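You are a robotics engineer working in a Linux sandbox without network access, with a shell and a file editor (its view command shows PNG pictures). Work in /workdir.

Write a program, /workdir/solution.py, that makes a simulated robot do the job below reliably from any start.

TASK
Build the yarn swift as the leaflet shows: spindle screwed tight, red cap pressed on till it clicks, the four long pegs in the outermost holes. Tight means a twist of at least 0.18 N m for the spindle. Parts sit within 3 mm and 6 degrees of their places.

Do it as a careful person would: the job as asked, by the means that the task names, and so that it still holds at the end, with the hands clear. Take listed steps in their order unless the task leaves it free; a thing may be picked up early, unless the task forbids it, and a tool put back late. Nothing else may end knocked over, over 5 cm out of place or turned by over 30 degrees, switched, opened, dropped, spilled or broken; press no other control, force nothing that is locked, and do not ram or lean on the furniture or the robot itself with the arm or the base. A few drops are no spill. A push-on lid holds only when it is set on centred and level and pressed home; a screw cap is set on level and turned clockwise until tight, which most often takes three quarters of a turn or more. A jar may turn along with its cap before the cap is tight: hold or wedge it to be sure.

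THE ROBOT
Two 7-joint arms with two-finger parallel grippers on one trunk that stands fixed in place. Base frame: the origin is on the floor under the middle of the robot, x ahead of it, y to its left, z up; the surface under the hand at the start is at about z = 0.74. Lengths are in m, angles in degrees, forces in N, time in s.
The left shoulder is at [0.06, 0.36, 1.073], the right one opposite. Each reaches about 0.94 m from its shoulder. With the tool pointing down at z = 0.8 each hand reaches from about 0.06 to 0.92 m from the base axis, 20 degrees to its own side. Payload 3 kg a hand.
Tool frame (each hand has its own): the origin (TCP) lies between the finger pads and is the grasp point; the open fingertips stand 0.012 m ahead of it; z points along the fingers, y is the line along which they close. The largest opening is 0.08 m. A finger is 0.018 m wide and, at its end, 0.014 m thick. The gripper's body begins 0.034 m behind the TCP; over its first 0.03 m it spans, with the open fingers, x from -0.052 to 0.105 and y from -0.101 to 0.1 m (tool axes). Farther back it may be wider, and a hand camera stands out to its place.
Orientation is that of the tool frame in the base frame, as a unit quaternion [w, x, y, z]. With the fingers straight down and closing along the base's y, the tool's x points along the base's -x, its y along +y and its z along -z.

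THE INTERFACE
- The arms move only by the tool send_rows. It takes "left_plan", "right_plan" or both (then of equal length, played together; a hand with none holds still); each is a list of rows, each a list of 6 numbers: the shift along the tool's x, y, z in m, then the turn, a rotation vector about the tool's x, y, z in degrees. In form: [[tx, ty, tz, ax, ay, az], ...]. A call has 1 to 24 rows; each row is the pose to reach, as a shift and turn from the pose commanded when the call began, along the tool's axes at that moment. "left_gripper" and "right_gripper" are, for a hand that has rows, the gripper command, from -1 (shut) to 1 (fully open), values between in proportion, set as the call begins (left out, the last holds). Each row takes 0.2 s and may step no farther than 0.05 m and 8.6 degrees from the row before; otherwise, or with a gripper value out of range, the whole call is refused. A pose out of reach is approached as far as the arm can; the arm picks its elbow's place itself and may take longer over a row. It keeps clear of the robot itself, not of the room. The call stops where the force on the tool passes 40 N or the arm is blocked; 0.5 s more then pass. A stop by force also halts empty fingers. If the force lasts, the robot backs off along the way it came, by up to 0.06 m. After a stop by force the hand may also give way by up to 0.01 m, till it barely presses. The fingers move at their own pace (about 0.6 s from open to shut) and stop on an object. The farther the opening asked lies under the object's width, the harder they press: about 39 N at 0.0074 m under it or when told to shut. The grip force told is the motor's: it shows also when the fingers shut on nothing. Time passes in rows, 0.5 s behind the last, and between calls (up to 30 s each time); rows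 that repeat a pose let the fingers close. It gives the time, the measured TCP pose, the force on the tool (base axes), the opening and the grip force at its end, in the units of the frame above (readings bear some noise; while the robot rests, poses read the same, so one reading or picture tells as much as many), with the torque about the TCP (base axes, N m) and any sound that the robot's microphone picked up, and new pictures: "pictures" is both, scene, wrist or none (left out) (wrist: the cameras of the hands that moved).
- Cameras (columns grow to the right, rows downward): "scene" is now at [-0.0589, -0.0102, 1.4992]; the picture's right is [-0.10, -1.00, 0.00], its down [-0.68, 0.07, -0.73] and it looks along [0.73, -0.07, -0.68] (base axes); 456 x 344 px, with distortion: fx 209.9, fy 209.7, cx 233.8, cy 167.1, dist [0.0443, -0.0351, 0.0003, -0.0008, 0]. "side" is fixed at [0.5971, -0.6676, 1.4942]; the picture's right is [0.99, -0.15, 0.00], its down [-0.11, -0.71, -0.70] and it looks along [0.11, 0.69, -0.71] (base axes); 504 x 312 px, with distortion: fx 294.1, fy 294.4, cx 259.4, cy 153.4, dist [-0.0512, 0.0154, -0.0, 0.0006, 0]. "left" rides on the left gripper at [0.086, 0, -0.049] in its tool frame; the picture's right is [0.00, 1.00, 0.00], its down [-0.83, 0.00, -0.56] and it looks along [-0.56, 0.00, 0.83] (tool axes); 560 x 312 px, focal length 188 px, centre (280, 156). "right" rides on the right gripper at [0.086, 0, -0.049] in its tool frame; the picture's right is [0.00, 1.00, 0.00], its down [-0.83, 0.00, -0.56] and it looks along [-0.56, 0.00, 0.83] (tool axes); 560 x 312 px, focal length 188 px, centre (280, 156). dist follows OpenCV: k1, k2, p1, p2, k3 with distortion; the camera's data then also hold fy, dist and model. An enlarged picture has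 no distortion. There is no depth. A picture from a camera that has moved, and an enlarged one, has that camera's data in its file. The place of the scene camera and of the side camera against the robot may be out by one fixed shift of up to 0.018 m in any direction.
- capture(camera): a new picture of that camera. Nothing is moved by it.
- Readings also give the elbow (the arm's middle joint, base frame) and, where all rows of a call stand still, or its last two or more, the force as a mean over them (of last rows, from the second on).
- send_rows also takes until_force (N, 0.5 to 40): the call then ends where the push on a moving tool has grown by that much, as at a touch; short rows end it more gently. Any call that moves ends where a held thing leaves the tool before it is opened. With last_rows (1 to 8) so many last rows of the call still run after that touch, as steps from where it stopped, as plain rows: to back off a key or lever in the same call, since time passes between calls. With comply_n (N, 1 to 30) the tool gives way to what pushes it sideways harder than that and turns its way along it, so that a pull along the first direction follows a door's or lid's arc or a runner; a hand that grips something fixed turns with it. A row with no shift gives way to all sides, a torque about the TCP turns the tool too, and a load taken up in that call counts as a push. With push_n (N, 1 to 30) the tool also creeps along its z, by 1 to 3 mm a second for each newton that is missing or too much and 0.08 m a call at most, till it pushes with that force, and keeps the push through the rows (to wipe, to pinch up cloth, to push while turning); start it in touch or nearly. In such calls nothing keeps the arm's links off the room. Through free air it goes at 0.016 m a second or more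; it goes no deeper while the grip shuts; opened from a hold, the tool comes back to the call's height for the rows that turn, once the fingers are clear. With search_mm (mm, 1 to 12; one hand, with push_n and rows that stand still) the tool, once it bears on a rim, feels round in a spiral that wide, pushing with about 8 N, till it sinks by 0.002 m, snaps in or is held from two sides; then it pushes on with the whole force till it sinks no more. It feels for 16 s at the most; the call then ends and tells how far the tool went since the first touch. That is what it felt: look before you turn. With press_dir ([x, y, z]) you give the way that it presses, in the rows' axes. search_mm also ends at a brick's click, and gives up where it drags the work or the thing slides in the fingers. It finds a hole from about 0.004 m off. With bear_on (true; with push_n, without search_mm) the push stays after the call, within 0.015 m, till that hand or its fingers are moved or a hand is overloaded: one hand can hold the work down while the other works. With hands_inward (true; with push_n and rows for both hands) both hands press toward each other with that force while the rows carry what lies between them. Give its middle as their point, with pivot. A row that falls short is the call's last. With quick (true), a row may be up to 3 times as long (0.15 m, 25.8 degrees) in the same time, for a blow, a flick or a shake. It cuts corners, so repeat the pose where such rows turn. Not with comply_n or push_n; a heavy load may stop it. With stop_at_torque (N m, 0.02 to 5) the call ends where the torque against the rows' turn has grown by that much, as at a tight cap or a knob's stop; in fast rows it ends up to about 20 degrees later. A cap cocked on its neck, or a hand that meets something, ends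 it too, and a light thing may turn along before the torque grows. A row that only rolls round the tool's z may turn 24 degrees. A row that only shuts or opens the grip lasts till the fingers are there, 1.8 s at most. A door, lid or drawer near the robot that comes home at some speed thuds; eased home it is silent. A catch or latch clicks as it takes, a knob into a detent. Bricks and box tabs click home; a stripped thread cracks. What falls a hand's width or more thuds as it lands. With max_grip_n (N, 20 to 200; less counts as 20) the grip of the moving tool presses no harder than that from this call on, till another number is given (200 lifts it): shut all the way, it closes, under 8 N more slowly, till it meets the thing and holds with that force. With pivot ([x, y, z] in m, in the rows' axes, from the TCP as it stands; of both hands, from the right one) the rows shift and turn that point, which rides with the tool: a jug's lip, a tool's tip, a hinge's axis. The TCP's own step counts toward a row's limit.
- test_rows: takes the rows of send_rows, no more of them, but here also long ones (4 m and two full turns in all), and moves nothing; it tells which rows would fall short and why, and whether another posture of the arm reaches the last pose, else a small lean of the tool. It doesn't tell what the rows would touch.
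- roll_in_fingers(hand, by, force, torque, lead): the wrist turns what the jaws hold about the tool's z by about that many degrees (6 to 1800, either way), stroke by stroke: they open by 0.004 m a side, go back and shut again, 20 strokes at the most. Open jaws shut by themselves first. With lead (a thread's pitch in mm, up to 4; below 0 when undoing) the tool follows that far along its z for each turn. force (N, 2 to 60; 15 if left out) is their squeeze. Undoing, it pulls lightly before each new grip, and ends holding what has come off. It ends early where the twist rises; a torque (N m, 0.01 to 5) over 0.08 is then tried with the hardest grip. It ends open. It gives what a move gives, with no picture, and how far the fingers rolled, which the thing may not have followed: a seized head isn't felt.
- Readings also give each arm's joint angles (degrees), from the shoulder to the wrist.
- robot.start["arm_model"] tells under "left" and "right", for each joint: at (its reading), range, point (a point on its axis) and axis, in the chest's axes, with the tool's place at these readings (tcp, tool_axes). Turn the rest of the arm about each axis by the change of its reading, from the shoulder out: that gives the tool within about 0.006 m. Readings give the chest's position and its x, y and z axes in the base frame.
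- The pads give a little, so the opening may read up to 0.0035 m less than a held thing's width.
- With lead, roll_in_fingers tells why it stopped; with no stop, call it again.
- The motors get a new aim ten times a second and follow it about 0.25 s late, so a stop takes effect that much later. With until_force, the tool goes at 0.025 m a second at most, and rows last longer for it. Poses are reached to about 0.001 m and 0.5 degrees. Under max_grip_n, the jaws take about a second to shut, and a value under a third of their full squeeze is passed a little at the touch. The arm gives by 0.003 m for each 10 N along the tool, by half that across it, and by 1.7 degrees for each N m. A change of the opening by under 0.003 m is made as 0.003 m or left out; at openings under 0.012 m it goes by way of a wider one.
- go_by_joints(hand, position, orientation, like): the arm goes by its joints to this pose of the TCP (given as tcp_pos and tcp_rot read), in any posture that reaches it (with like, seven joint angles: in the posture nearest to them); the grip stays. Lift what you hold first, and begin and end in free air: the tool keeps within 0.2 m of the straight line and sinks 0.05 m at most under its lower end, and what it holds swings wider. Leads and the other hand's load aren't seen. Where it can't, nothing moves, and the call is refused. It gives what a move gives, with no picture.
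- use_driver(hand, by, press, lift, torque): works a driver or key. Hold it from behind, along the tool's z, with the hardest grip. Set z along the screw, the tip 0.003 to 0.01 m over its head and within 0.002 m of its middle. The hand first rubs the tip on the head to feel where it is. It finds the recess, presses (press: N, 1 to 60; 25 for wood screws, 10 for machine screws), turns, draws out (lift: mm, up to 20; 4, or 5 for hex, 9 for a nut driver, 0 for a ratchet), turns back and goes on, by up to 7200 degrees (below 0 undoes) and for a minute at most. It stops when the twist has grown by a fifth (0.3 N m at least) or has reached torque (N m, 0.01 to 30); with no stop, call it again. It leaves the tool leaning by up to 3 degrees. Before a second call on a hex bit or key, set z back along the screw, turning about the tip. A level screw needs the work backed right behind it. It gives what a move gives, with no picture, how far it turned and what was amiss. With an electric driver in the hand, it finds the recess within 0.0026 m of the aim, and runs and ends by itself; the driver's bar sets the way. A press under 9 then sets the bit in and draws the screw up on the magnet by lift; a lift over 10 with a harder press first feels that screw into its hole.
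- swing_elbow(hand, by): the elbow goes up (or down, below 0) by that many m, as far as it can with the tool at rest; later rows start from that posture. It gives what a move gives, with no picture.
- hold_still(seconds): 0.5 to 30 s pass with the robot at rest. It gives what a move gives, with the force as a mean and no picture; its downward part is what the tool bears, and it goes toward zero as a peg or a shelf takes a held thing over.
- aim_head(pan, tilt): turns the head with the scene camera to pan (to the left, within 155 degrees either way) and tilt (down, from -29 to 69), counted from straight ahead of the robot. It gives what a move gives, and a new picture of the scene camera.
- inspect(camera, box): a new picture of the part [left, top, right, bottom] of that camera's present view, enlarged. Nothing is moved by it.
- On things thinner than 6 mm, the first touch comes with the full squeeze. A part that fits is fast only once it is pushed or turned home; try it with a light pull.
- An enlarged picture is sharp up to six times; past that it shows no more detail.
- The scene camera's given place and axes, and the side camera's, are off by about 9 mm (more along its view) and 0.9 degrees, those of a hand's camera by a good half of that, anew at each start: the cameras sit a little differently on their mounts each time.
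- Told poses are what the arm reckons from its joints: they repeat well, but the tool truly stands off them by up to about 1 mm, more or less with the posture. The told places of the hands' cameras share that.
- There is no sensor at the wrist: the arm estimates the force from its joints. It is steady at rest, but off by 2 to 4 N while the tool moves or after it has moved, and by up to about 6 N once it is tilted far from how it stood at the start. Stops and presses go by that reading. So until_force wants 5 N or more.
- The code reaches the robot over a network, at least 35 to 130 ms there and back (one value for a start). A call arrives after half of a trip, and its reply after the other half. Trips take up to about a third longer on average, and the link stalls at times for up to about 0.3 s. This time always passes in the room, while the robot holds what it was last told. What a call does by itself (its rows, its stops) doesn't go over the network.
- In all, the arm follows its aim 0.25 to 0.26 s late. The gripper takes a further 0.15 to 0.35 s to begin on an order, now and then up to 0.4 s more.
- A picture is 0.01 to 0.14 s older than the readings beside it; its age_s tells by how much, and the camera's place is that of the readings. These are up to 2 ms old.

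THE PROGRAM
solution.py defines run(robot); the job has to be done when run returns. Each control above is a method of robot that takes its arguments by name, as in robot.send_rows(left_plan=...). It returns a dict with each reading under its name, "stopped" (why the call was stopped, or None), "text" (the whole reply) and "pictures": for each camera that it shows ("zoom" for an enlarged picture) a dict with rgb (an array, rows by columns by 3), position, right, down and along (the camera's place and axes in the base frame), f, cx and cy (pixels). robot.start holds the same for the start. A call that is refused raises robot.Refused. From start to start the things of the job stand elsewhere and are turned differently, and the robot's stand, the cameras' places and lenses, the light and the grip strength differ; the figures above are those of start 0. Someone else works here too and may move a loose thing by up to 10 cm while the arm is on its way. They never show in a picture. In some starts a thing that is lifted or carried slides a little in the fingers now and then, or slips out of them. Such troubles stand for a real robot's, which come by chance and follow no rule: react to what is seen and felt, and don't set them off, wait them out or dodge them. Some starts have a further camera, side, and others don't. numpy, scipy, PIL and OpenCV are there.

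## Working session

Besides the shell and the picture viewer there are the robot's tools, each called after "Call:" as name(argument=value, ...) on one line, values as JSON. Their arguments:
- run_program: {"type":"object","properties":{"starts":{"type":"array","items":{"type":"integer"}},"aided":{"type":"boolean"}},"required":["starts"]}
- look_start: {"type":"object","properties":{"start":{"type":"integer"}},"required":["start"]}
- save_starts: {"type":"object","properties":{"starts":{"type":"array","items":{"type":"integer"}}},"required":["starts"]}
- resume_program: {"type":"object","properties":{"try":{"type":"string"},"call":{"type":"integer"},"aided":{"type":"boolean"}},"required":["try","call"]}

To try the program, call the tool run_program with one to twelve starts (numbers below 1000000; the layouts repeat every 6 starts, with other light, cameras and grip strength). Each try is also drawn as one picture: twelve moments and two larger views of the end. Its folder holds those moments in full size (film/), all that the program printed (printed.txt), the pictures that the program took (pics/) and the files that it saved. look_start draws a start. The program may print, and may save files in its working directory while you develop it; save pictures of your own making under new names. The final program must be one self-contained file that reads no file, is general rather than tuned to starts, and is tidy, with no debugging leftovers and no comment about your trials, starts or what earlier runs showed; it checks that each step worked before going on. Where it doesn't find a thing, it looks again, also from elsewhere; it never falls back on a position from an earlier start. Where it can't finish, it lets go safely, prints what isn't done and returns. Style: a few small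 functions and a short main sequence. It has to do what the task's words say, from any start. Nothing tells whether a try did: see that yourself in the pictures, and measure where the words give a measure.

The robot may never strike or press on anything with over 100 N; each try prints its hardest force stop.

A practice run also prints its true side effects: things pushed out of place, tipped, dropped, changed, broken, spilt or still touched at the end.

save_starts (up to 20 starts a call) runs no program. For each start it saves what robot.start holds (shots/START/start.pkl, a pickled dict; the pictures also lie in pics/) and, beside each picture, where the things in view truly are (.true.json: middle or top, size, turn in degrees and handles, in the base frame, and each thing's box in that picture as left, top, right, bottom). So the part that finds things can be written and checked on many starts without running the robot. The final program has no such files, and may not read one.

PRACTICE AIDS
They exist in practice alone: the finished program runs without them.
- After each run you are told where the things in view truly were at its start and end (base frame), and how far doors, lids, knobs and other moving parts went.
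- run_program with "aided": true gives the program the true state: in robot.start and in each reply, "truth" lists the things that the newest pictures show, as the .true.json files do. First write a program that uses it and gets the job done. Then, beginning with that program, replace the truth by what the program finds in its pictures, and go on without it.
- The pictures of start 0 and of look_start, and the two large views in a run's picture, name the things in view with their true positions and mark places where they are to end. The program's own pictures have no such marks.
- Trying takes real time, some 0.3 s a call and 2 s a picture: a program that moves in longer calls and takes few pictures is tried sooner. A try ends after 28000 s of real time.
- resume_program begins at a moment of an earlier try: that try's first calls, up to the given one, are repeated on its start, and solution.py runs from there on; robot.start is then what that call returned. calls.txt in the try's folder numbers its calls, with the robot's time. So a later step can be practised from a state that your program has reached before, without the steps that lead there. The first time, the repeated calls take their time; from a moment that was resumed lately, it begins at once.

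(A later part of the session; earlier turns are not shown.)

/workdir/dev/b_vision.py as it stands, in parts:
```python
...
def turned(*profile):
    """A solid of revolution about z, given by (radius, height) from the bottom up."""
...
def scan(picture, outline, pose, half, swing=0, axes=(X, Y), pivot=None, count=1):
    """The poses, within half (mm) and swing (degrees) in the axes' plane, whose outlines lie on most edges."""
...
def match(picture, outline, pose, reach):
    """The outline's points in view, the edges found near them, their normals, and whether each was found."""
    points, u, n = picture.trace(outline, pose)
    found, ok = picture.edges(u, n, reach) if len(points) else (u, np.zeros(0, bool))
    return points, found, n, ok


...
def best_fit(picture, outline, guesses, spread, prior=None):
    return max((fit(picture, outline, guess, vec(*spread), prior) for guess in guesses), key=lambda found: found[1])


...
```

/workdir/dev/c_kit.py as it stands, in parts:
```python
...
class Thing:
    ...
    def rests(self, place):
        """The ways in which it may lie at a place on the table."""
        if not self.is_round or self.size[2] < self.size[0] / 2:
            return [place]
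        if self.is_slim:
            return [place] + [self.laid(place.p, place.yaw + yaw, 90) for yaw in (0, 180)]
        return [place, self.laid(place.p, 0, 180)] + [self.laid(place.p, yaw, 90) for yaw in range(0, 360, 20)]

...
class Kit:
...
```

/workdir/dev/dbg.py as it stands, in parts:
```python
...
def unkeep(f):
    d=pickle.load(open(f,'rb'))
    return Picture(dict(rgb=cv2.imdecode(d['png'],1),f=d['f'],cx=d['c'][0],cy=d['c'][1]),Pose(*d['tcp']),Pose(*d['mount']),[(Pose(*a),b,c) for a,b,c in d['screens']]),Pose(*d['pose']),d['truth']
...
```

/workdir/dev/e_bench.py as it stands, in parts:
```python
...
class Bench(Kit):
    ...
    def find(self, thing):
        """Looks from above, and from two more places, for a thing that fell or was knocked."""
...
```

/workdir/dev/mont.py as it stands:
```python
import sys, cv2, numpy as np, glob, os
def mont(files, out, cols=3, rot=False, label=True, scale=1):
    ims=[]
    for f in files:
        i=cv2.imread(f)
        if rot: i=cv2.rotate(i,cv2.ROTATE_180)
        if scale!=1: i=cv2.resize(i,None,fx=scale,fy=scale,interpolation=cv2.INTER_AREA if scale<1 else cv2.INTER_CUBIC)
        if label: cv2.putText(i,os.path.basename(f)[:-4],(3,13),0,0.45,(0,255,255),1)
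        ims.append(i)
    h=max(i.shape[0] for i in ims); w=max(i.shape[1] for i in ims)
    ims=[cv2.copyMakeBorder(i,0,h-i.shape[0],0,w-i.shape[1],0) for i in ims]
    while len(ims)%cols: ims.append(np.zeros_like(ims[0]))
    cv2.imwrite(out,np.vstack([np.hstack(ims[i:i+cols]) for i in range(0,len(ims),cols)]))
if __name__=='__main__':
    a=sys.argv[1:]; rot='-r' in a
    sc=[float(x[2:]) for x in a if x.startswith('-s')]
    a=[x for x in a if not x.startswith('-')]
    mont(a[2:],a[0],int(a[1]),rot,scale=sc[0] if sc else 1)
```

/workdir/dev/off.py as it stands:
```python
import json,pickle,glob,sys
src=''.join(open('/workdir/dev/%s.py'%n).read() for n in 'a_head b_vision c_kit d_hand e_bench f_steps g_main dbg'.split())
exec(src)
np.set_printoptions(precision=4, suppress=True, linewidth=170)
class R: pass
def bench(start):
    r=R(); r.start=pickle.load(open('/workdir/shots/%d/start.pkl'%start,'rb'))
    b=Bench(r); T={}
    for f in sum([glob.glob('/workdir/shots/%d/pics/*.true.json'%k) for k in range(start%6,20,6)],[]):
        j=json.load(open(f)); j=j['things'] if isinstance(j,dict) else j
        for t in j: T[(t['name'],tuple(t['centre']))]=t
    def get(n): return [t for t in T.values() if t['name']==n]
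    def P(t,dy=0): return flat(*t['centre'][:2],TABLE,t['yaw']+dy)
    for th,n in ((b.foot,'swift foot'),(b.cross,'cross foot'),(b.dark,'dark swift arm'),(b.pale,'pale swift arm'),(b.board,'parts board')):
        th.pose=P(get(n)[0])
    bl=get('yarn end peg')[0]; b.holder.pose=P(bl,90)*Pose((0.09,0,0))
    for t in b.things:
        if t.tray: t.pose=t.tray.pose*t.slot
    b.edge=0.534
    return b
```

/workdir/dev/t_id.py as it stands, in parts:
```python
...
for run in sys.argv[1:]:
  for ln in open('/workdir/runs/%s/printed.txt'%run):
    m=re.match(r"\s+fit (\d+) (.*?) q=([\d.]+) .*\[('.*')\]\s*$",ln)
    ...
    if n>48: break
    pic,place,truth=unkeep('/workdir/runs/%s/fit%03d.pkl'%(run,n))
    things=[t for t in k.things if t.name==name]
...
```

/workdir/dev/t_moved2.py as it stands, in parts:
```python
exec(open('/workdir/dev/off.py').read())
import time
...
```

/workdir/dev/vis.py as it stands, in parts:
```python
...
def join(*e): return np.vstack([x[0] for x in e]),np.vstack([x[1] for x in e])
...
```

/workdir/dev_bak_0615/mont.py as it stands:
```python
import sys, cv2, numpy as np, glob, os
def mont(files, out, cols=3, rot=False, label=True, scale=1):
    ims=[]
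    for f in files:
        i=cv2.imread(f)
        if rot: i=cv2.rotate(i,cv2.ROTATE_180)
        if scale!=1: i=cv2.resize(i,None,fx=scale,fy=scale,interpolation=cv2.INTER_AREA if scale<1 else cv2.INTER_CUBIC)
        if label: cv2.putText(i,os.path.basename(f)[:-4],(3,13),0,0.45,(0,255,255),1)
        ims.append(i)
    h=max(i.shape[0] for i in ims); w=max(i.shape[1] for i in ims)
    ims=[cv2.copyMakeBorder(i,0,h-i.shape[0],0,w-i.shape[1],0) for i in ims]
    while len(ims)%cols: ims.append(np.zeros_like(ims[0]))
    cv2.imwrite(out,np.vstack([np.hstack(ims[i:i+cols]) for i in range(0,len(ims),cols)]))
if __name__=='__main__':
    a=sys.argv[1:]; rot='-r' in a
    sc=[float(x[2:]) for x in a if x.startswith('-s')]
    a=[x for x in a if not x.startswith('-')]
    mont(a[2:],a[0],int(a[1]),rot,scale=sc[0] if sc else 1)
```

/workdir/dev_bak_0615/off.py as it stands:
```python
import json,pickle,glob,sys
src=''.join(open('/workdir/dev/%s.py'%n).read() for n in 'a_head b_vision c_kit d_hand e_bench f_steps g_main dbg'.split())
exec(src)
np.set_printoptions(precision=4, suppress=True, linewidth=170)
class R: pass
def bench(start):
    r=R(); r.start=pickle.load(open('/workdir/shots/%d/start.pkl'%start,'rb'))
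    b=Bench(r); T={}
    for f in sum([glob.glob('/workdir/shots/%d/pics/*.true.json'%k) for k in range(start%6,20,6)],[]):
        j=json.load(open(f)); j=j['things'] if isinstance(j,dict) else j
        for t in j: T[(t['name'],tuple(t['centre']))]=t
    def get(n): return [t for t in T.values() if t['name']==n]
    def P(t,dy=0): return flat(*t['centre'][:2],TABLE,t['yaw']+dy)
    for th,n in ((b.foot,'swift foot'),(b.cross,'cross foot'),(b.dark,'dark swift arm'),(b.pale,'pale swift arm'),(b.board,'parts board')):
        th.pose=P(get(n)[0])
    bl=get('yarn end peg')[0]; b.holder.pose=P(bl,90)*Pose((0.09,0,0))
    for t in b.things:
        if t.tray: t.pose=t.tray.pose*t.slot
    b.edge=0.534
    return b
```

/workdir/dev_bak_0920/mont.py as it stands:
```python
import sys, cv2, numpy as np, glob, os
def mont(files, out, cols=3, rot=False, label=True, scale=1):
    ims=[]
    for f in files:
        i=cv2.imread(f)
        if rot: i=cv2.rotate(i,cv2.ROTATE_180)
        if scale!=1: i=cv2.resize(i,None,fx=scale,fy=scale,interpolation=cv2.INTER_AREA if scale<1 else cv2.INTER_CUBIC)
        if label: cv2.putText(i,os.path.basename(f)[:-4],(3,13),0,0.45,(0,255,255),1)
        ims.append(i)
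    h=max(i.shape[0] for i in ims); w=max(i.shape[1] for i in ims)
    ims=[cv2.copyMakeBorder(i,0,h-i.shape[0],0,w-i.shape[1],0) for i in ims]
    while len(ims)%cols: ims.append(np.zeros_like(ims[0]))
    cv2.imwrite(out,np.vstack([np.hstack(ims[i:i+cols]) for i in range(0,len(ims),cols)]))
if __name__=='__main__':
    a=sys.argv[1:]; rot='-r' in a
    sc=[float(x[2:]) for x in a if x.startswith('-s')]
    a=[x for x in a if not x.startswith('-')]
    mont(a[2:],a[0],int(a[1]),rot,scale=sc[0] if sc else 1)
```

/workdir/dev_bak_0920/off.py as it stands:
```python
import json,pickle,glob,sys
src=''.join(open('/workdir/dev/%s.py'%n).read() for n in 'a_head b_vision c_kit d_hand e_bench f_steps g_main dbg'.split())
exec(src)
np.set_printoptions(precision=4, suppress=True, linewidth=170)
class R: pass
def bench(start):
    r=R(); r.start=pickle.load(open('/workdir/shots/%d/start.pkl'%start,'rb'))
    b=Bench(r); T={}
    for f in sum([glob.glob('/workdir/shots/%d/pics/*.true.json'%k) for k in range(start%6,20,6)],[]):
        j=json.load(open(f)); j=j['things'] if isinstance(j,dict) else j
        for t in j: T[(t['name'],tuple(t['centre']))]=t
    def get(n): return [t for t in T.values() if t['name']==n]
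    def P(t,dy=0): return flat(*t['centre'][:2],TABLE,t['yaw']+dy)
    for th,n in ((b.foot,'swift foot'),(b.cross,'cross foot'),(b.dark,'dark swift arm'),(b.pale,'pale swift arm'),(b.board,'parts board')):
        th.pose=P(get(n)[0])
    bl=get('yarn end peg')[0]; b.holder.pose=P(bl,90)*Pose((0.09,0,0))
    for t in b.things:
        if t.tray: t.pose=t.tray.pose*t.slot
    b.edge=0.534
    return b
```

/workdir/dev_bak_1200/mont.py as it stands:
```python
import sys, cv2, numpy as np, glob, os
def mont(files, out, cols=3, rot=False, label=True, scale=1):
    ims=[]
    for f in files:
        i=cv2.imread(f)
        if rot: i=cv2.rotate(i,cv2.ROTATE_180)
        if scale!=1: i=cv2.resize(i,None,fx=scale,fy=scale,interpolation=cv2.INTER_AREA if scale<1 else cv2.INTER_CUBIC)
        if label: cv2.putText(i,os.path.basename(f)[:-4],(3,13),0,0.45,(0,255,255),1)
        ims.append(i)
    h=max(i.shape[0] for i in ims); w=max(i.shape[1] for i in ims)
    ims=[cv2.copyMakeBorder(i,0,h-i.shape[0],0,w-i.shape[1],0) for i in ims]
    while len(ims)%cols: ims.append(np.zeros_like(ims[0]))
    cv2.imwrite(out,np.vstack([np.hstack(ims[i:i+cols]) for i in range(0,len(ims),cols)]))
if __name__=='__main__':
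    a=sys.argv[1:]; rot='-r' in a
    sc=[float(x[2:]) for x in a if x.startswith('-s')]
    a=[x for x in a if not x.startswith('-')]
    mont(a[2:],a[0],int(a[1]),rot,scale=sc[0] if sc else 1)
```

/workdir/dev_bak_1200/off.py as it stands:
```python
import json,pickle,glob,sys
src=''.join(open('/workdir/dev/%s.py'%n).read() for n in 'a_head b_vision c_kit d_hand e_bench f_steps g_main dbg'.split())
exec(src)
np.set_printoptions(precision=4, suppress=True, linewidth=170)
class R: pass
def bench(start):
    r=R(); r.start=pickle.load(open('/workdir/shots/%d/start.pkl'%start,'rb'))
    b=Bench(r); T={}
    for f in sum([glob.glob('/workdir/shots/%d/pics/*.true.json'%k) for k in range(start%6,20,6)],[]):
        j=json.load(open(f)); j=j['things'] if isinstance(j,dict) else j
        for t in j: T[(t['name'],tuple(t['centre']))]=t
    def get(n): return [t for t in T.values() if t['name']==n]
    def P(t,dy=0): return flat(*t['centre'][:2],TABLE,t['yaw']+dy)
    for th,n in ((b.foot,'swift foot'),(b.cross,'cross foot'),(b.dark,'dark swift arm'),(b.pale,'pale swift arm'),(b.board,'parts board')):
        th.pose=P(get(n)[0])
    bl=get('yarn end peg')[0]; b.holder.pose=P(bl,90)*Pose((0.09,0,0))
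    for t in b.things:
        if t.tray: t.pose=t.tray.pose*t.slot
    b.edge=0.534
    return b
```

```bash
cd /workdir; awk '/CHECKPOINT cross/{f=1} f' runs/057_start3/printed.txt | sed -e 's/lean //; s/  */ /g' | grep -vE "parts board|peg holder|(dark|pale) arm" | cut -c1-150 | head -50
```

```text
CHECKPOINT cross 112
 fit 34 spindle q=0.76 (0.7892 -0.2472 0.7456 yaw -99.38 0.27) true [0.79, -0.245] bot 0.746 yaw -100.0 tilt 0
spindle set in: the spindle test drop 0.46
CHECKPOINT trouble126 126
 fit 44 cross foot q=0.96 (0.6679 -0.0126 0.7401 yaw 0.21 0.05) true [0.666, -0.009] bot 0.740 yaw 0.0 tilt 0 find
 fit 45 spindle q=0.15 (0.8116 -0.2709 0.7640 yaw -115.03 1.27) true [0.721, -0.14] bot 0.740 yaw -99.0 tilt 0 find
 fit 46 spindle q=0.68 (0.7220 -0.1434 0.7408 yaw -116.00 0.71) true [0.721, -0.14] bot 0.740 yaw -99.0 tilt 0 find
 fit 47 spindle q=0.82 (0.7204 -0.1410 0.7397 yaw -116.00 0.15) true [0.721, -0.14] bot 0.740 yaw -99.0 tilt 0
 fit 48 held spindle q=0.77 (0.6413 -0.0188 0.7902 yaw -119.83 0.66) true [0.642, -0.018] bot 0.790 yaw -103.0 tilt 0
 fit 49 held spindle q=0.77 (0.6413 -0.0192 0.7699 yaw -119.83 0.51) true [0.642, -0.019] bot 0.770 yaw -104.0 tilt 1
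 fit 50 cross foot q=0.62 (0.6658 -0.0098 0.7399 yaw 0.58 0.07) true [0.666, -0.009] bot 0.740 yaw 0.0 tilt 0
 eased 0 12.1:0 12.0:0 11.3:-1 10.8:-0 9.3:-1 8.2:-1 8.1:-1 7.0:-0 5.9:-0 4.2:-1 1.9:1 -0.1:-0
CHECKPOINT spindle 180
 stroke 0.8 [ 0.6655 -0.0116 0.8011]
 stroke 0.5 [ 0.6653 -0.0064 0.8009]
 stroke 0.4 [ 0.6657 -0.0088 0.8012]
 stroke 0.3 [ 0.6659 -0.0077 0.802 ]
 stroke 0.2 [ 0.6659 -0.0088 0.8015]
 stroke 0.8 [ 0.6658 -0.008 0.8016]
 stroke 0.5 [ 0.666 -0.0071 0.8021]
 stroke 0.3 [ 0.6657 -0.0096 0.8016]
 stroke 2.1 [ 0.6658 -0.0088 0.7998]
 stroke 1.7 [ 0.6648 -0.0132 0.8 ]
 stroke 3.3 [ 0.668 -0.0078 0.7987]
 stroke 4.8 [ 0.6641 -0.0121 0.7976]
 fit 51 cross foot q=0.23 (0.6684 -0.0082 0.7399 yaw -11.46 0.07) true [0.664, -0.012] bot 0.740 yaw -22.0 tilt 0
spindle tight: the cross foot is not seen where it should be
CHECKPOINT trouble306 306
 fit 58 cross foot q=0.23 (0.6615 -0.0325 0.7401 yaw -1.20 0.16) true [0.664, -0.012] bot 0.740 yaw -22.0 tilt 0 find
 fit 59 cross foot q=0.96 (0.6663 -0.0157 0.7400 yaw 158.05 0.10) true [0.664, -0.012] bot 0.740 yaw -22.0 tilt 0 find
 fit 60 cross foot q=0.96 (0.6644 -0.0142 0.7396 yaw -21.62 0.25) true [0.664, -0.012] bot 0.740 yaw -22.0 tilt 0
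 stroke 4.4 [ 0.6642 -0.0117 0.7981]
 fit 61 cross foot q=0.76 (0.6681 -0.0169 0.7397 yaw -23.20 0.40) true [0.664, -0.013] bot 0.740 yaw -23.0 tilt 0
 fit 62 cross foot q=0.34 (0.6721 -0.0141 0.7398 yaw -43.06 0.43) true [0.667, -0.015] bot 0.740 yaw -40.0 tilt 0
spindle tight: the cross foot is not seen where it should be
CHECKPOINT trouble347 347
 fit 71 cross foot q=0.25 (0.6656 -0.0225 0.7398 yaw -34.78 0.37) true [0.667, -0.015] bot 0.740 yaw -40.0 tilt 0 find
 fit 72 cross foot q=0.94 (0.6685 -0.0186 0.7401 yaw 139.96 0.50) true [0.667, -0.015] bot 0.740 yaw -40.0 tilt 0 find
 fit 73 cross foot q=0.95 (0.6667 -0.0168 0.7394 yaw -39.78 0.25) true [0.667, -0.015] bot 0.740 yaw -40.0 tilt 0
 stroke 3.9 [ 0.6656 -0.014 0.7982]
 fit 74 cross foot q=0.92 (0.6685 -0.0189 0.7403 yaw -40.43 0.40) true [0.666, -0.017] bot 0.740 yaw -40.0 tilt 0
 fit 75 cross foot q=0.13 (0.6750 -0.0157 0.7402 yaw -56.80 0.41) true [0.667, -0.017] bot 0.740 yaw -56.0 tilt 0
spindle tight: the cross foot is not seen where it should be
CHECKPOINT trouble389 389
 fit 85 cross foot q=0.36 (0.6656 -0.0222 0.7402 yaw -53.25 0.41) true [0.667, -0.017] bot 0.740 yaw -56.0 tilt 0 find
 fit 86 cross foot q=0.69 (0.6686 -0.0202 0.7403 yaw 124.49 0.46) true [0.667, -0.017] bot 0.740 yaw -56.0 tilt 0 find
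 fit 87 cross foot q=0.96 (0.6670 -0.0192 0.7397 yaw -55.31 0.23) true [0.667, -0.017] bot 0.740 yaw -56.0 tilt 0
 stroke 4.0 [ 0.6663 -0.0177 0.7978]
 fit 88 cross foot q=0.95 (0.6691 -0.0225 0.7402 yaw -58.08 0.50) true [0.668, -0.021] bot 0.740 yaw -58.0 tilt 0
 fit 89 cross foot q=0.19 (0.6761 -0.0216 0.7402 yaw -77.69 0.50) true [0.668, -0.02] bot 0.740 yaw -82.0 tilt 0
```

```bash
cd /workdir; awk '/CHECKPOINT foot/{f=1} f' runs/057_start4/printed.txt | sed -e 's/lean //; s/  */ /g' | grep -vE "parts board|peg holder|(dark|pale) arm|stroke" | cut -c1-170 | head -70
```

```text
CHECKPOINT foot 90
 fit 29 cross foot q=0.97 (0.8903 0.2046 0.7397 yaw 1.00 0.27) true [0.89, 0.205] bot 0.740 yaw 1.0 tilt 0
 fit 30 held cross foot q=0.94 (0.6709 0.0292 0.7895 yaw -0.55 0.40) true [0.672, 0.03] bot 0.790 yaw 0.0 tilt 0
 fit 31 held cross foot q=0.94 (0.6716 0.0300 0.7701 yaw -0.53 0.32) true [0.672, 0.03] bot 0.771 yaw 0.0 tilt 1
 fit 32 swift foot q=0.85 (0.6698 -0.0299 0.7386 yaw 89.44 0.39) true [0.671, -0.03] bot 0.740 yaw -90.0 tilt 0
 #110 t=218 l p=[ 0.6441 -0.0209 0.7661] F=[-1. -0.3 -0.2] T=[0.0, 0.04, 0.1] op=0.0397 {'until_force': 10} ['stopped in row 18 (left hand): touch']
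cross foot: the cross foot does not go into the lap
CHECKPOINT trouble111 111
 fit 37 swift foot q=0.93 (0.6760 -0.0212 0.7392 yaw 89.43 0.30) true [0.676, -0.021] bot 0.740 yaw -91.0 tilt 0 find
 fit 38 held cross foot q=0.93 (0.6758 0.0388 0.7874 yaw -0.80 2.99) true [0.677, 0.04] bot 0.781 yaw 0.0 tilt 3
 fit 39 held cross foot q=0.94 (0.6763 0.0389 0.7698 yaw -0.77 0.15) true [0.677, 0.04] bot 0.770 yaw 0.0 tilt 1
 fit 40 swift foot q=0.94 (0.6747 -0.0216 0.7391 yaw 89.08 0.52) true [0.676, -0.021] bot 0.740 yaw -91.0 tilt 0
 fit 41 cross foot q=0.92 (0.6841 -0.0133 0.7398 yaw -1.26 0.38) true [0.685, -0.013] bot 0.740 yaw -1.0 tilt 0
CHECKPOINT cross 142
 fit 42 spindle q=0.66 (0.7749 -0.2793 0.7458 yaw -96.16 0.06) true [0.775, -0.279] bot 0.746 yaw -96.0 tilt 0
spindle set in: the spindle test drop 0.78
CHECKPOINT trouble155 155
 fit 49 cross foot q=0.95 (0.6850 -0.0125 0.7401 yaw -0.87 0.11) true [0.685, -0.013] bot 0.740 yaw -1.0 tilt 0 find
 fit 50 spindle q=0.11 (0.7932 -0.2967 0.7642 yaw -99.50 1.46) true [0.683, -0.073] bot 0.760 yaw -95.0 tilt 0 find
 fit 51 spindle q=0.67 (0.6832 -0.0727 0.7603 yaw -89.38 0.19) true [0.683, -0.073] bot 0.760 yaw -95.0 tilt 0 find
 fit 52 spindle q=0.81 (0.6828 -0.0733 0.7598 yaw -89.37 0.09) true [0.683, -0.073] bot 0.760 yaw -95.0 tilt 0
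 fit 53 held spindle q=0.69 (0.6597 -0.0233 0.7903 yaw -89.95 0.33) true [0.66, -0.023] bot 0.790 yaw -96.0 tilt 0
 fit 54 held spindle q=0.83 (0.6599 -0.0232 0.7910 yaw -89.95 0.85) true [0.66, -0.023] bot 0.790 yaw -96.0 tilt 0 wide
 fit 55 held spindle q=0.67 (0.6600 -0.0234 0.7687 yaw -89.86 0.68) true [0.66, -0.023] bot 0.769 yaw -97.0 tilt 1
 fit 56 held spindle q=0.84 (0.6608 -0.0230 0.7696 yaw -89.84 0.83) true [0.66, -0.023] bot 0.769 yaw -97.0 tilt 1 wide
 fit 57 cross foot q=0.74 (0.6851 -0.0132 0.7399 yaw -0.86 0.06) true [0.685, -0.013] bot 0.740 yaw -1.0 tilt 0
 eased 0 13.0:0 11.1:1 10.0:1 9.3:0 9.3:0 7.7:1 7.5:1 6.5:-0 4.7:1 2.4:1 -0.2:0
CHECKPOINT spindle 201
 fit 58 cross foot q=0.90 (0.6839 -0.0134 0.7403 yaw -0.49 0.02) true [0.684, -0.013] bot 0.740 yaw -1.0 tilt 0
 fit 59 cross foot q=0.93 (0.6839 -0.0128 0.7405 yaw -3.32 0.06) true [0.684, -0.013] bot 0.740 yaw -3.0 tilt 0
 feet turned 2.8 sunk 2.3 twist 0.51
 fit 60 spindle q=0.79 (0.6844 -0.0130 0.7420 yaw 0.00 0.09) true [0.684, -0.013] bot 0.742 yaw -113.0 tilt 0
CHECKPOINT tight 303
 fit 61 spacer ring q=0.78 (0.8464 -0.2717 0.7716 yaw -93.92 0.11) true [0.846, -0.272] bot 0.772 yaw -96.0 tilt 0
spacer ring: the spacer ring test drop 0.70
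CHECKPOINT trouble312 312
 fit 69 cross foot q=0.91 (0.6838 -0.0118 0.7403 yaw -3.33 0.31) true [0.684, -0.013] bot 0.740 yaw -3.0 tilt 0 find
 fit 70 spacer ring q=0.15 (0.8554 -0.2404 0.7636 yaw -92.58 1.85) true [0.778, -0.1] bot 0.740 yaw -90.0 tilt 180 find
 fit 71 spacer ring q=0.27 (0.6959 -0.1173 0.7395 yaw -100.98 0.17) true [0.778, -0.1] bot 0.740 yaw -90.0 tilt 180 find
 fit 72 spacer ring q=0.95 (0.7788 -0.1006 0.7381 yaw -7.32 0.81) true [0.778, -0.1] bot 0.740 yaw -90.0 tilt 180 find
 fit 73 spacer ring q=0.88 (0.7774 -0.1005 0.7396 yaw -4.31 0.10) true [0.778, -0.1] bot 0.740 yaw -90.0 tilt 180
 fit 74 held spacer ring q=0.71 (0.6596 -0.0245 0.8521 yaw -0.08 0.11) true [0.66, -0.024] bot 0.852 yaw -86.0 tilt 180
 fit 75 held spacer ring q=0.78 (0.6603 -0.0245 0.8315 yaw -0.07 0.12) true [0.661, -0.024] bot 0.832 yaw -86.0 tilt 180
 fit 76 spindle q=0.73 (0.6842 -0.0129 0.7418 yaw -0.00 0.04) true [0.684, -0.013] bot 0.742 yaw -113.0 tilt 0
 eased 0 48.2:0 46.7:1 46.1:-0 46.2:-0 45.0:0 44.1:-0 43.3:2 42.2:1 40.1:0 38.4:0 36.1:0 34.3:1 32.1:-0 30.1:0 28.2:1 26.5:1 24.2:0 22.3:2 20.0:1 18.0:1 16.8:2 14.7:1 12.
 fit 77 spacer ring q=0.76 (0.6842 -0.0134 0.7743 yaw -0.00 0.15) true [0.685, -0.013] bot 0.776 yaw -85.0 tilt 180
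CHECKPOINT spacer 381
 fit 78 bearing washer q=0.90 (0.8394 -0.3359 0.7715 yaw -95.93 0.09) true [0.84, -0.336] bot 0.772 yaw -96.0 tilt 0
 #393 t=779 r p=[ 0.7661 -0.1955 0.8505] F=[-0.4 -0.4 0.1] T=[0.08, -0.13, 0.16] op=0.0540 {} ['heard: thud']
bearing washer: the bearing washer test drop 0.41
CHECKPOINT trouble394 394
 fit 83 cross foot q=0.92 (0.6847 -0.0112 0.7405 yaw -2.84 0.19) true [0.685, -0.012] bot 0.740 yaw -3.0 tilt 0 find
 fit 84 bearing washer q=0.11 (0.8504 -0.3358 0.7641 yaw -87.05 0.91) true [0.768, -0.198] bot 0.740 yaw -96.0 tilt 0 find
 fit 85 bearing washer q=0.94 (0.7688 -0.1977 0.7389 yaw -115.08 2.13) true [0.768, -0.198] bot 0.740 yaw -96.0 tilt 0 find
 fit 86 bearing washer q=0.91 (0.7684 -0.1978 0.7395 yaw -115.17 0.05) true [0.768, -0.198] bot 0.740 yaw -96.0 tilt 0
bearing washer: no way to grip the bearing washer
CHECKPOINT trouble417 417
 fit 93 cross foot q=0.94 (0.6848 -0.0126 0.7404 yaw -3.38 0.43) true [0.685, -0.012] bot 0.740 yaw -3.0 tilt 0 find
bearing washer: the bearing washer lies where no hand can grip it
CHECKPOINT trouble434 434
 fit 100 cross foot q=0.91 (0.6850 -0.0121 0.7405 yaw -3.34 0.43) true [0.685, -0.012] bot 0.740 yaw -3.0 tilt 0 find
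 fit 101 bearing washer q=0.95 (0.7686 -0.1971 0.7387 yaw -96.00 2.04) true [0.768, -0.198] bot 0.740 yaw -96.0 tilt 0 find
 fit 102 bearing washer q=0.95 (0.7685 -0.1979 0.7395 yaw -95.91 0.05) true [0.768, -0.198] bot 0.740 yaw -96.0 tilt 0
bearing washer: no way to grip the bearing washer
CHECKPOINT trouble458 458
FAILED bearing
 .
```

```bash
cd /workdir; grep stroke runs/057_start4/printed.txt runs/057_start2/printed.txt | awk '{printf "%s ", $3}'; echo; grep -E "fit .*spindle q=0.[4-9]" runs/057_start5/printed.txt | cut -c1-140; python dev/mont.py pics/a.png 2 runs/057_start5/fit10[1-7].jpg
```

```text
1.3 1.4 1.2 1.2 1.2 1.2 1.2 1.6 12.7 0.7 0.9 1.0 0.7 1.3 0.9 0.9 0.8 3.9 
  fit 23 spindle q=0.70 (0.7686 -0.3438 0.7454 yaw -59.53 lean 0.13) true [0.769, -0.344] bot 0.746 yaw -60.0 tilt 0
  fit 35 spindle q=0.50 (0.7003 -0.1955 0.7551 yaw 113.23 lean 90.62) true [0.716, -0.232] bot 0.734 yaw 23.0 tilt 90 find
  fit 49 spindle q=0.52 (1.0433 -0.2729 0.7626 yaw -7.11 lean 105.62) true [0.716, -0.232] bot 0.734 yaw 23.0 tilt 90 find
  fit 54 spindle q=0.53 (0.6995 -0.1940 0.7557 yaw 112.94 lean 90.02) true [0.716, -0.232] bot 0.734 yaw 23.0 tilt 90 find
  fit 55 spindle q=0.51 (0.8816 -0.3977 0.7396 yaw 27.48 lean 1.09) true [0.716, -0.232] bot 0.734 yaw 23.0 tilt 90 find
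  fit 56 spindle q=0.55 (0.8817 -0.3982 0.7394 yaw 8.80 lean 1.35) true [0.716, -0.232] bot 0.734 yaw 23.0 tilt 90 find
  fit 72 spindle q=0.48 (0.7076 -0.2307 0.7397 yaw 2.39 lean 1.38) true [0.716, -0.232] bot 0.734 yaw 23.0 tilt 90 find
  fit 92 spindle q=0.60 (0.7000 -0.1945 0.7540 yaw 113.13 lean 92.41) true [0.716, -0.232] bot 0.734 yaw 23.0 tilt 90 find
  fit 93 spindle q=0.40 (0.7002 -0.1958 0.7542 yaw 113.01 lean 92.33) true [0.716, -0.232] bot 0.734 yaw 23.0 tilt 90
  fit 101 spindle q=0.58 (0.6938 -0.1809 0.7563 yaw -66.95 lean 89.27) true [0.716, -0.232] bot 0.734 yaw 23.0 tilt 90 find
  fit 102 spindle q=0.56 (0.7006 -0.1947 0.7554 yaw -67.37 lean 89.78) true [0.716, -0.232] bot 0.734 yaw 23.0 tilt 90
  fit 103 held spindle q=0.43 (0.6212 -0.1031 0.7606 yaw -159.19 lean 89.08) true [0.582, -0.121] bot 0.738 yaw -67.0 tilt 90
  fit 104 held spindle q=0.61 (0.5960 -0.1137 0.8046 yaw 23.50 lean 126.14) true [0.582, -0.121] bot 0.738 yaw -67.0 tilt 90 wide
  fit 105 spindle q=0.65 (0.6162 -0.0998 0.7551 yaw -157.14 lean 89.93) true [0.579, -0.116] bot 0.736 yaw -67.0 tilt 90
  fit 106 spindle q=0.69 (0.6161 -0.1004 0.7549 yaw -157.68 lean 89.90) true [0.579, -0.116] bot 0.736 yaw -67.0 tilt 90
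  fit 107 held spindle q=0.59 (0.6159 -0.1009 0.7848 yaw 21.92 lean 90.63) true [0.579, -0.116] bot 0.766 yaw -68.0 tilt 90
```

View /workdir/pics/a.png

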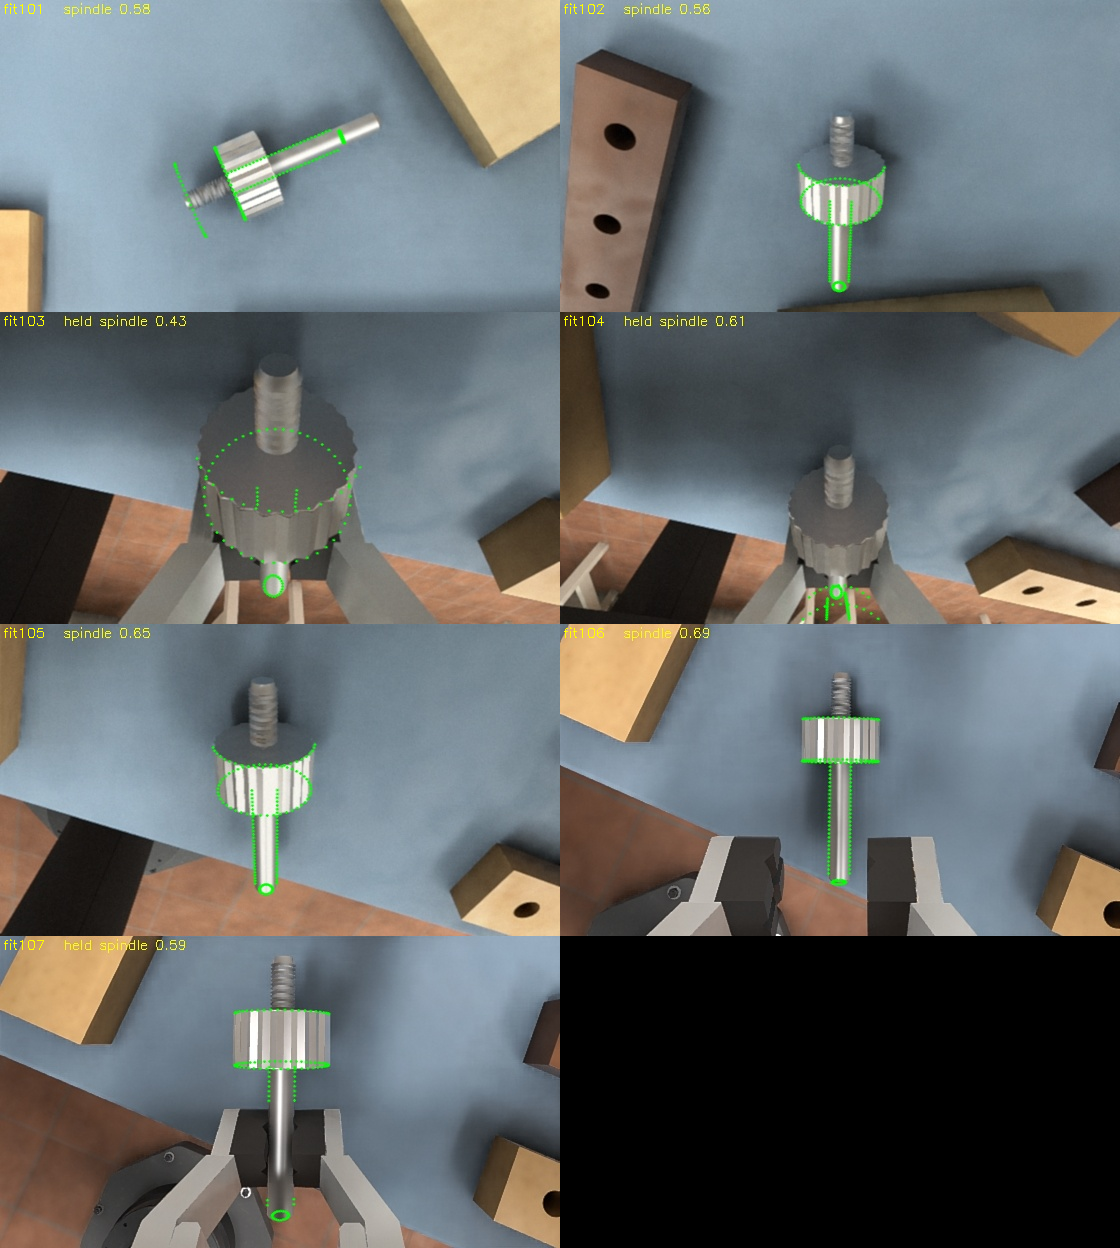

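```bash
cd /workdir; cat > dev/t_sp.py <<'E'
exec(open('/workdir/dev/off.py').read())
import re
k=Kit(); old=k.spindle.outline
new=turned((3,0),(3.8,1),(3.8,18),(14.7,18),(14.7,34),(4,34),(4,78),(2.7,79.5))
ims=[]
for run in sys.argv[1:]:
  for ln in open('/workdir/runs/%s/printed.txt'%run):
    m=re.match(r"\s+fit (\d+) (held )?spindle q=([\d.]+) ",ln)
    if not m or float(m[3])<0.4 or 'wide' in ln: continue
    n=int(m[1])
    pic,pose,truth=unkeep('/workdir/runs/%s/fit%03d.pkl'%(run,n))
    out=[]
    for o in (old,new):
        if 'find' in ln:
            g=[x for p in k.spindle.rests(pose) for x in scan(pic,o,p,22,8,count=2)]; sp=(9,9,2,2,2,3)
        elif m[2]: g=scan(pic,o,pose,2,0,pic.tcp.R.T[[0,2]],pic.tcp.p); sp=[3]*6
        else: g=scan(pic,o,pose,8,0 if pose.lean<3 else 3); sp=(9,9,.5,.2,.2,3)
        p,q=best_fit(pic,o,g,sp); out.append('%.2f (%.4f %.4f %.4f %.1f)'%(q,*p.p,p.lean))
    print(run[4:],n,m[2] or '','find'*('find' in ln),' | '.join(out),ln[ln.find('true'):].strip()[:34])
E
timeout 570 python dev/t_sp.py 057_start5 057_start4 057_start3 057_start2 050_start6 050_start7
```

```text
start5 23   0.72 (0.7686 -0.3438 0.7454 0.1) | 0.82 (0.7688 -0.3437 0.7455 0.1) true [0.769, -0.344] bot 0.746 yaw
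start5 35  find 0.50 (0.7003 -0.1955 0.7551 90.6) | 0.53 (0.7004 -0.1957 0.7545 90.7) true [0.716, -0.232] bot 0.734 yaw
start5 49  find 0.32 (1.0341 -0.2671 0.7549 89.5) | 0.31 (1.0381 -0.2678 0.7557 91.7) true [0.716, -0.232] bot 0.734 yaw
start5 54  find 0.53 (0.6995 -0.1940 0.7557 90.0) | 0.64 (0.7004 -0.1952 0.7535 89.8) true [0.716, -0.232] bot 0.734 yaw
start5 55  find 0.51 (0.8815 -0.3978 0.7396 1.1) | 0.48 (0.8933 -0.3699 0.7553 90.1) true [0.716, -0.232] bot 0.734 yaw
start5 56  find 0.55 (0.8817 -0.3982 0.7394 1.3) | 0.32 (0.8782 -0.3911 0.7400 0.3) true [0.716, -0.232] bot 0.734 yaw
start5 72  find 0.51 (0.7076 -0.2306 0.7396 1.4) | 0.38 (0.7119 -0.2262 0.7395 1.7) true [0.716, -0.232] bot 0.734 yaw
start5 92  find 0.60 (0.7000 -0.1945 0.7540 92.4) | 0.54 (0.7001 -0.1943 0.7517 92.4) true [0.716, -0.232] bot 0.734 yaw
start5 93   0.40 (0.7002 -0.1958 0.7542 92.3) | 0.37 (0.7006 -0.1963 0.7540 92.4) true [0.716, -0.232] bot 0.734 yaw
start5 101  find 0.58 (0.6938 -0.1809 0.7563 89.3) | 0.61 (0.7002 -0.1955 0.7546 89.5) true [0.716, -0.232] bot 0.734 yaw
start5 102   0.49 (0.6944 -0.1803 0.7552 89.9) | 0.18 (0.6982 -0.1889 0.7552 90.0) true [0.716, -0.232] bot 0.734 yaw
start5 103 held   0.41 (0.6212 -0.1031 0.7606 89.1) | 0.75 (0.6172 -0.1047 0.7587 89.6) true [0.582, -0.121] bot 0.738 yaw
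start5 105   0.61 (0.6162 -0.0998 0.7552 89.9) | 0.71 (0.6155 -0.1000 0.7542 89.9) true [0.579, -0.116] bot 0.736 yaw
start5 106   0.69 (0.6161 -0.1004 0.7549 89.9) | 0.84 (0.6161 -0.1002 0.7550 90.0) true [0.579, -0.116] bot 0.736 yaw
start5 107 held   0.59 (0.6159 -0.1009 0.7848 90.6) | 0.79 (0.6159 -0.1010 0.7853 90.3) true [0.579, -0.116] bot 0.766 yaw
start4 42   0.64 (0.7748 -0.2793 0.7458 0.1) | 0.77 (0.7749 -0.2794 0.7456 0.1) true [0.775, -0.279] bot 0.746 yaw
start4 51  find 0.49 (0.6863 -0.0727 0.7389 0.4) | 0.47 (0.6887 -0.0730 0.7403 0.4) true [0.683, -0.073] bot 0.760 yaw
start4 52   0.81 (0.6828 -0.0733 0.7598 0.1) | 0.75 (0.6829 -0.0732 0.7598 0.1) true [0.683, -0.073] bot 0.760 yaw
start4 53 held   0.69 (0.6596 -0.0233 0.7903 0.3) | 0.78 (0.6610 -0.0228 0.7916 0.2) true [0.66, -0.023] bot 0.790 yaw 
start4 55 held   0.67 (0.6600 -0.0234 0.7687 0.7) | 0.72 (0.6614 -0.0229 0.7710 0.3) true [0.66, -0.023] bot 0.769 yaw 
start4 60   0.79 (0.6844 -0.0130 0.7421 0.1) | 0.71 (0.6845 -0.0131 0.7420 0.1) true [0.684, -0.013] bot 0.742 yaw
start4 76   0.70 (0.6842 -0.0129 0.7418 0.0) | 0.74 (0.6842 -0.0130 0.7415 0.0) true [0.684, -0.013] bot 0.742 yaw
start3 34   0.76 (0.7892 -0.2472 0.7456 0.3) | 0.76 (0.7892 -0.2471 0.7455 0.2) true [0.79, -0.245] bot 0.746 yaw 
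start3 46  find 0.68 (0.7220 -0.1434 0.7408 0.7) | 0.76 (0.7222 -0.1434 0.7394 0.7) true [0.721, -0.14] bot 0.740 yaw 
start3 47   0.83 (0.7204 -0.1410 0.7397 0.2) | 0.70 (0.7206 -0.1410 0.7397 0.2) true [0.721, -0.14] bot 0.740 yaw 
start3 48 held   0.77 (0.6413 -0.0188 0.7902 0.7) | 0.71 (0.6428 -0.0187 0.7914 0.4) true [0.642, -0.018] bot 0.790 yaw
start3 49 held   0.77 (0.6413 -0.0192 0.7699 0.5) | 0.65 (0.6421 -0.0195 0.7703 0.8) true [0.642, -0.019] bot 0.770 yaw
start2 34   0.75 (0.7711 -0.2787 0.7455 0.1) | 0.76 (0.7713 -0.2785 0.7456 0.1) true [0.771, -0.278] bot 0.746 yaw
start2 42  find 0.71 (0.7275 -0.1825 0.7401 0.2) | 0.61 (0.7278 -0.1825 0.7386 0.2) true [0.728, -0.182] bot 0.740 yaw
start2 43   0.84 (0.7277 -0.1823 0.7394 0.1) | 0.73 (0.7279 -0.1823 0.7395 0.0) true [0.728, -0.182] bot 0.740 yaw
start2 44 held   0.86 (0.6556 -0.0263 0.7906 0.9) | 0.74 (0.6565 -0.0259 0.7909 0.3) true [0.656, -0.026] bot 0.791 yaw
start2 45 held   0.84 (0.6554 -0.0266 0.7698 0.1) | 0.72 (0.6560 -0.0260 0.7700 0.9) true [0.656, -0.026] bot 0.770 yaw
start2 49   0.77 (0.6831 -0.0191 0.7419 0.1) | 0.77 (0.6830 -0.0190 0.7417 0.1) true [0.683, -0.019] bot 0.742 yaw
start2 63   0.70 (0.6825 -0.0191 0.7415 0.1) | 0.65 (0.6827 -0.0192 0.7417 0.1) true [0.683, -0.019] bot 0.742 yaw
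start6 42   0.76 (0.7962 -0.3019 0.7456 0.1) | 0.74 (0.7966 -0.3018 0.7458 0.1) true [0.796, -0.301] bot 0.746 yaw
start6 43 held   0.85 (0.6514 -0.0246 0.7919 1.7) | 0.75 (0.6528 -0.0244 0.7925 0.5) true [0.652, -0.024] bot 0.791 yaw
start6 44 held   0.77 (0.6507 -0.0243 0.7696 0.5) | 0.72 (0.6516 -0.0244 0.7698 0.8) true [0.65, -0.024] bot 0.769 yaw 
start6 49   0.74 (0.6808 -0.0214 0.7422 0.3) | 0.73 (0.6810 -0.0214 0.7423 0.3) true [0.681, -0.021] bot 0.742 yaw
start6 53   0.66 (0.6812 -0.0212 0.7422 0.3) | 0.71 (0.6809 -0.0212 0.7424 0.2) true [0.681, -0.021] bot 0.742 yaw
start7 21   0.79 (0.7955 -0.3026 0.7457 0.2) | 0.78 (0.7957 -0.3024 0.7458 0.2) true [0.795, -0.303] bot 0.746 yaw
start7 22 held   0.78 (0.6560 -0.0262 0.7897 1.0) | 0.82 (0.6566 -0.0259 0.7899 0.5) true [0.657, -0.026] bot 0.790 yaw
start7 23 held   0.87 (0.6560 -0.0266 0.7694 0.7) | 0.82 (0.6564 -0.0264 0.7699 0.5) true [0.657, -0.027] bot 0.770 yaw
start7 27   0.71 (0.6835 -0.0178 0.7421 0.3) | 0.64 (0.6834 -0.0178 0.7416 0.3) true [0.684, -0.017] bot 0.742 yaw
start7 31   0.62 (0.6841 -0.0171 0.7425 0.3) | 0.75 (0.6840 -0.0170 0.7426 0.3) true [0.684, -0.017] bot 0.742 yaw
```

```bash
cd /workdir; tail -5 runs/057_start5/joints.txt; ls runs/057_start5/film | tail -4; python - <<'E'
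import cv2
im=cv2.imread('/workdir/runs/057_start5/film.png'); print(im.shape)
h=im.shape[0]; cv2.imwrite('/workdir/pics/a.png',im[int(h*0.55):])
E
```

```text
247 l [41.7, 51.9, 9.9, 91.8, -71.9, 47.4, -54.2] [ 0.5598 -0.1231  0.7565] 22
248 l [41.0, 48.1, 10.7, 94.0, -70.3, 48.3, -56.1] [ 0.5595 -0.1234  0.7864] 22
251 l [17.2, 43.9, 27.7, 95.9, -26.4, 46.9, -66.7] [ 0.5696 -0.0855  0.8337] 57
252 l [-21.8, 59.4, 56.3, 120.2, 1.0, -0.1, -74.9] [ 0.581  -0.0389  0.8319] 97
253 l [-21.2, 60.8, 55.4, 119.5, 0.3, -0.6, -75.4] [ 0.5811 -0.039   0.8208] 97
08_251s.png
09_312s.png
10_370s.png
11_444s.png
(1000, 1280, 3)
```

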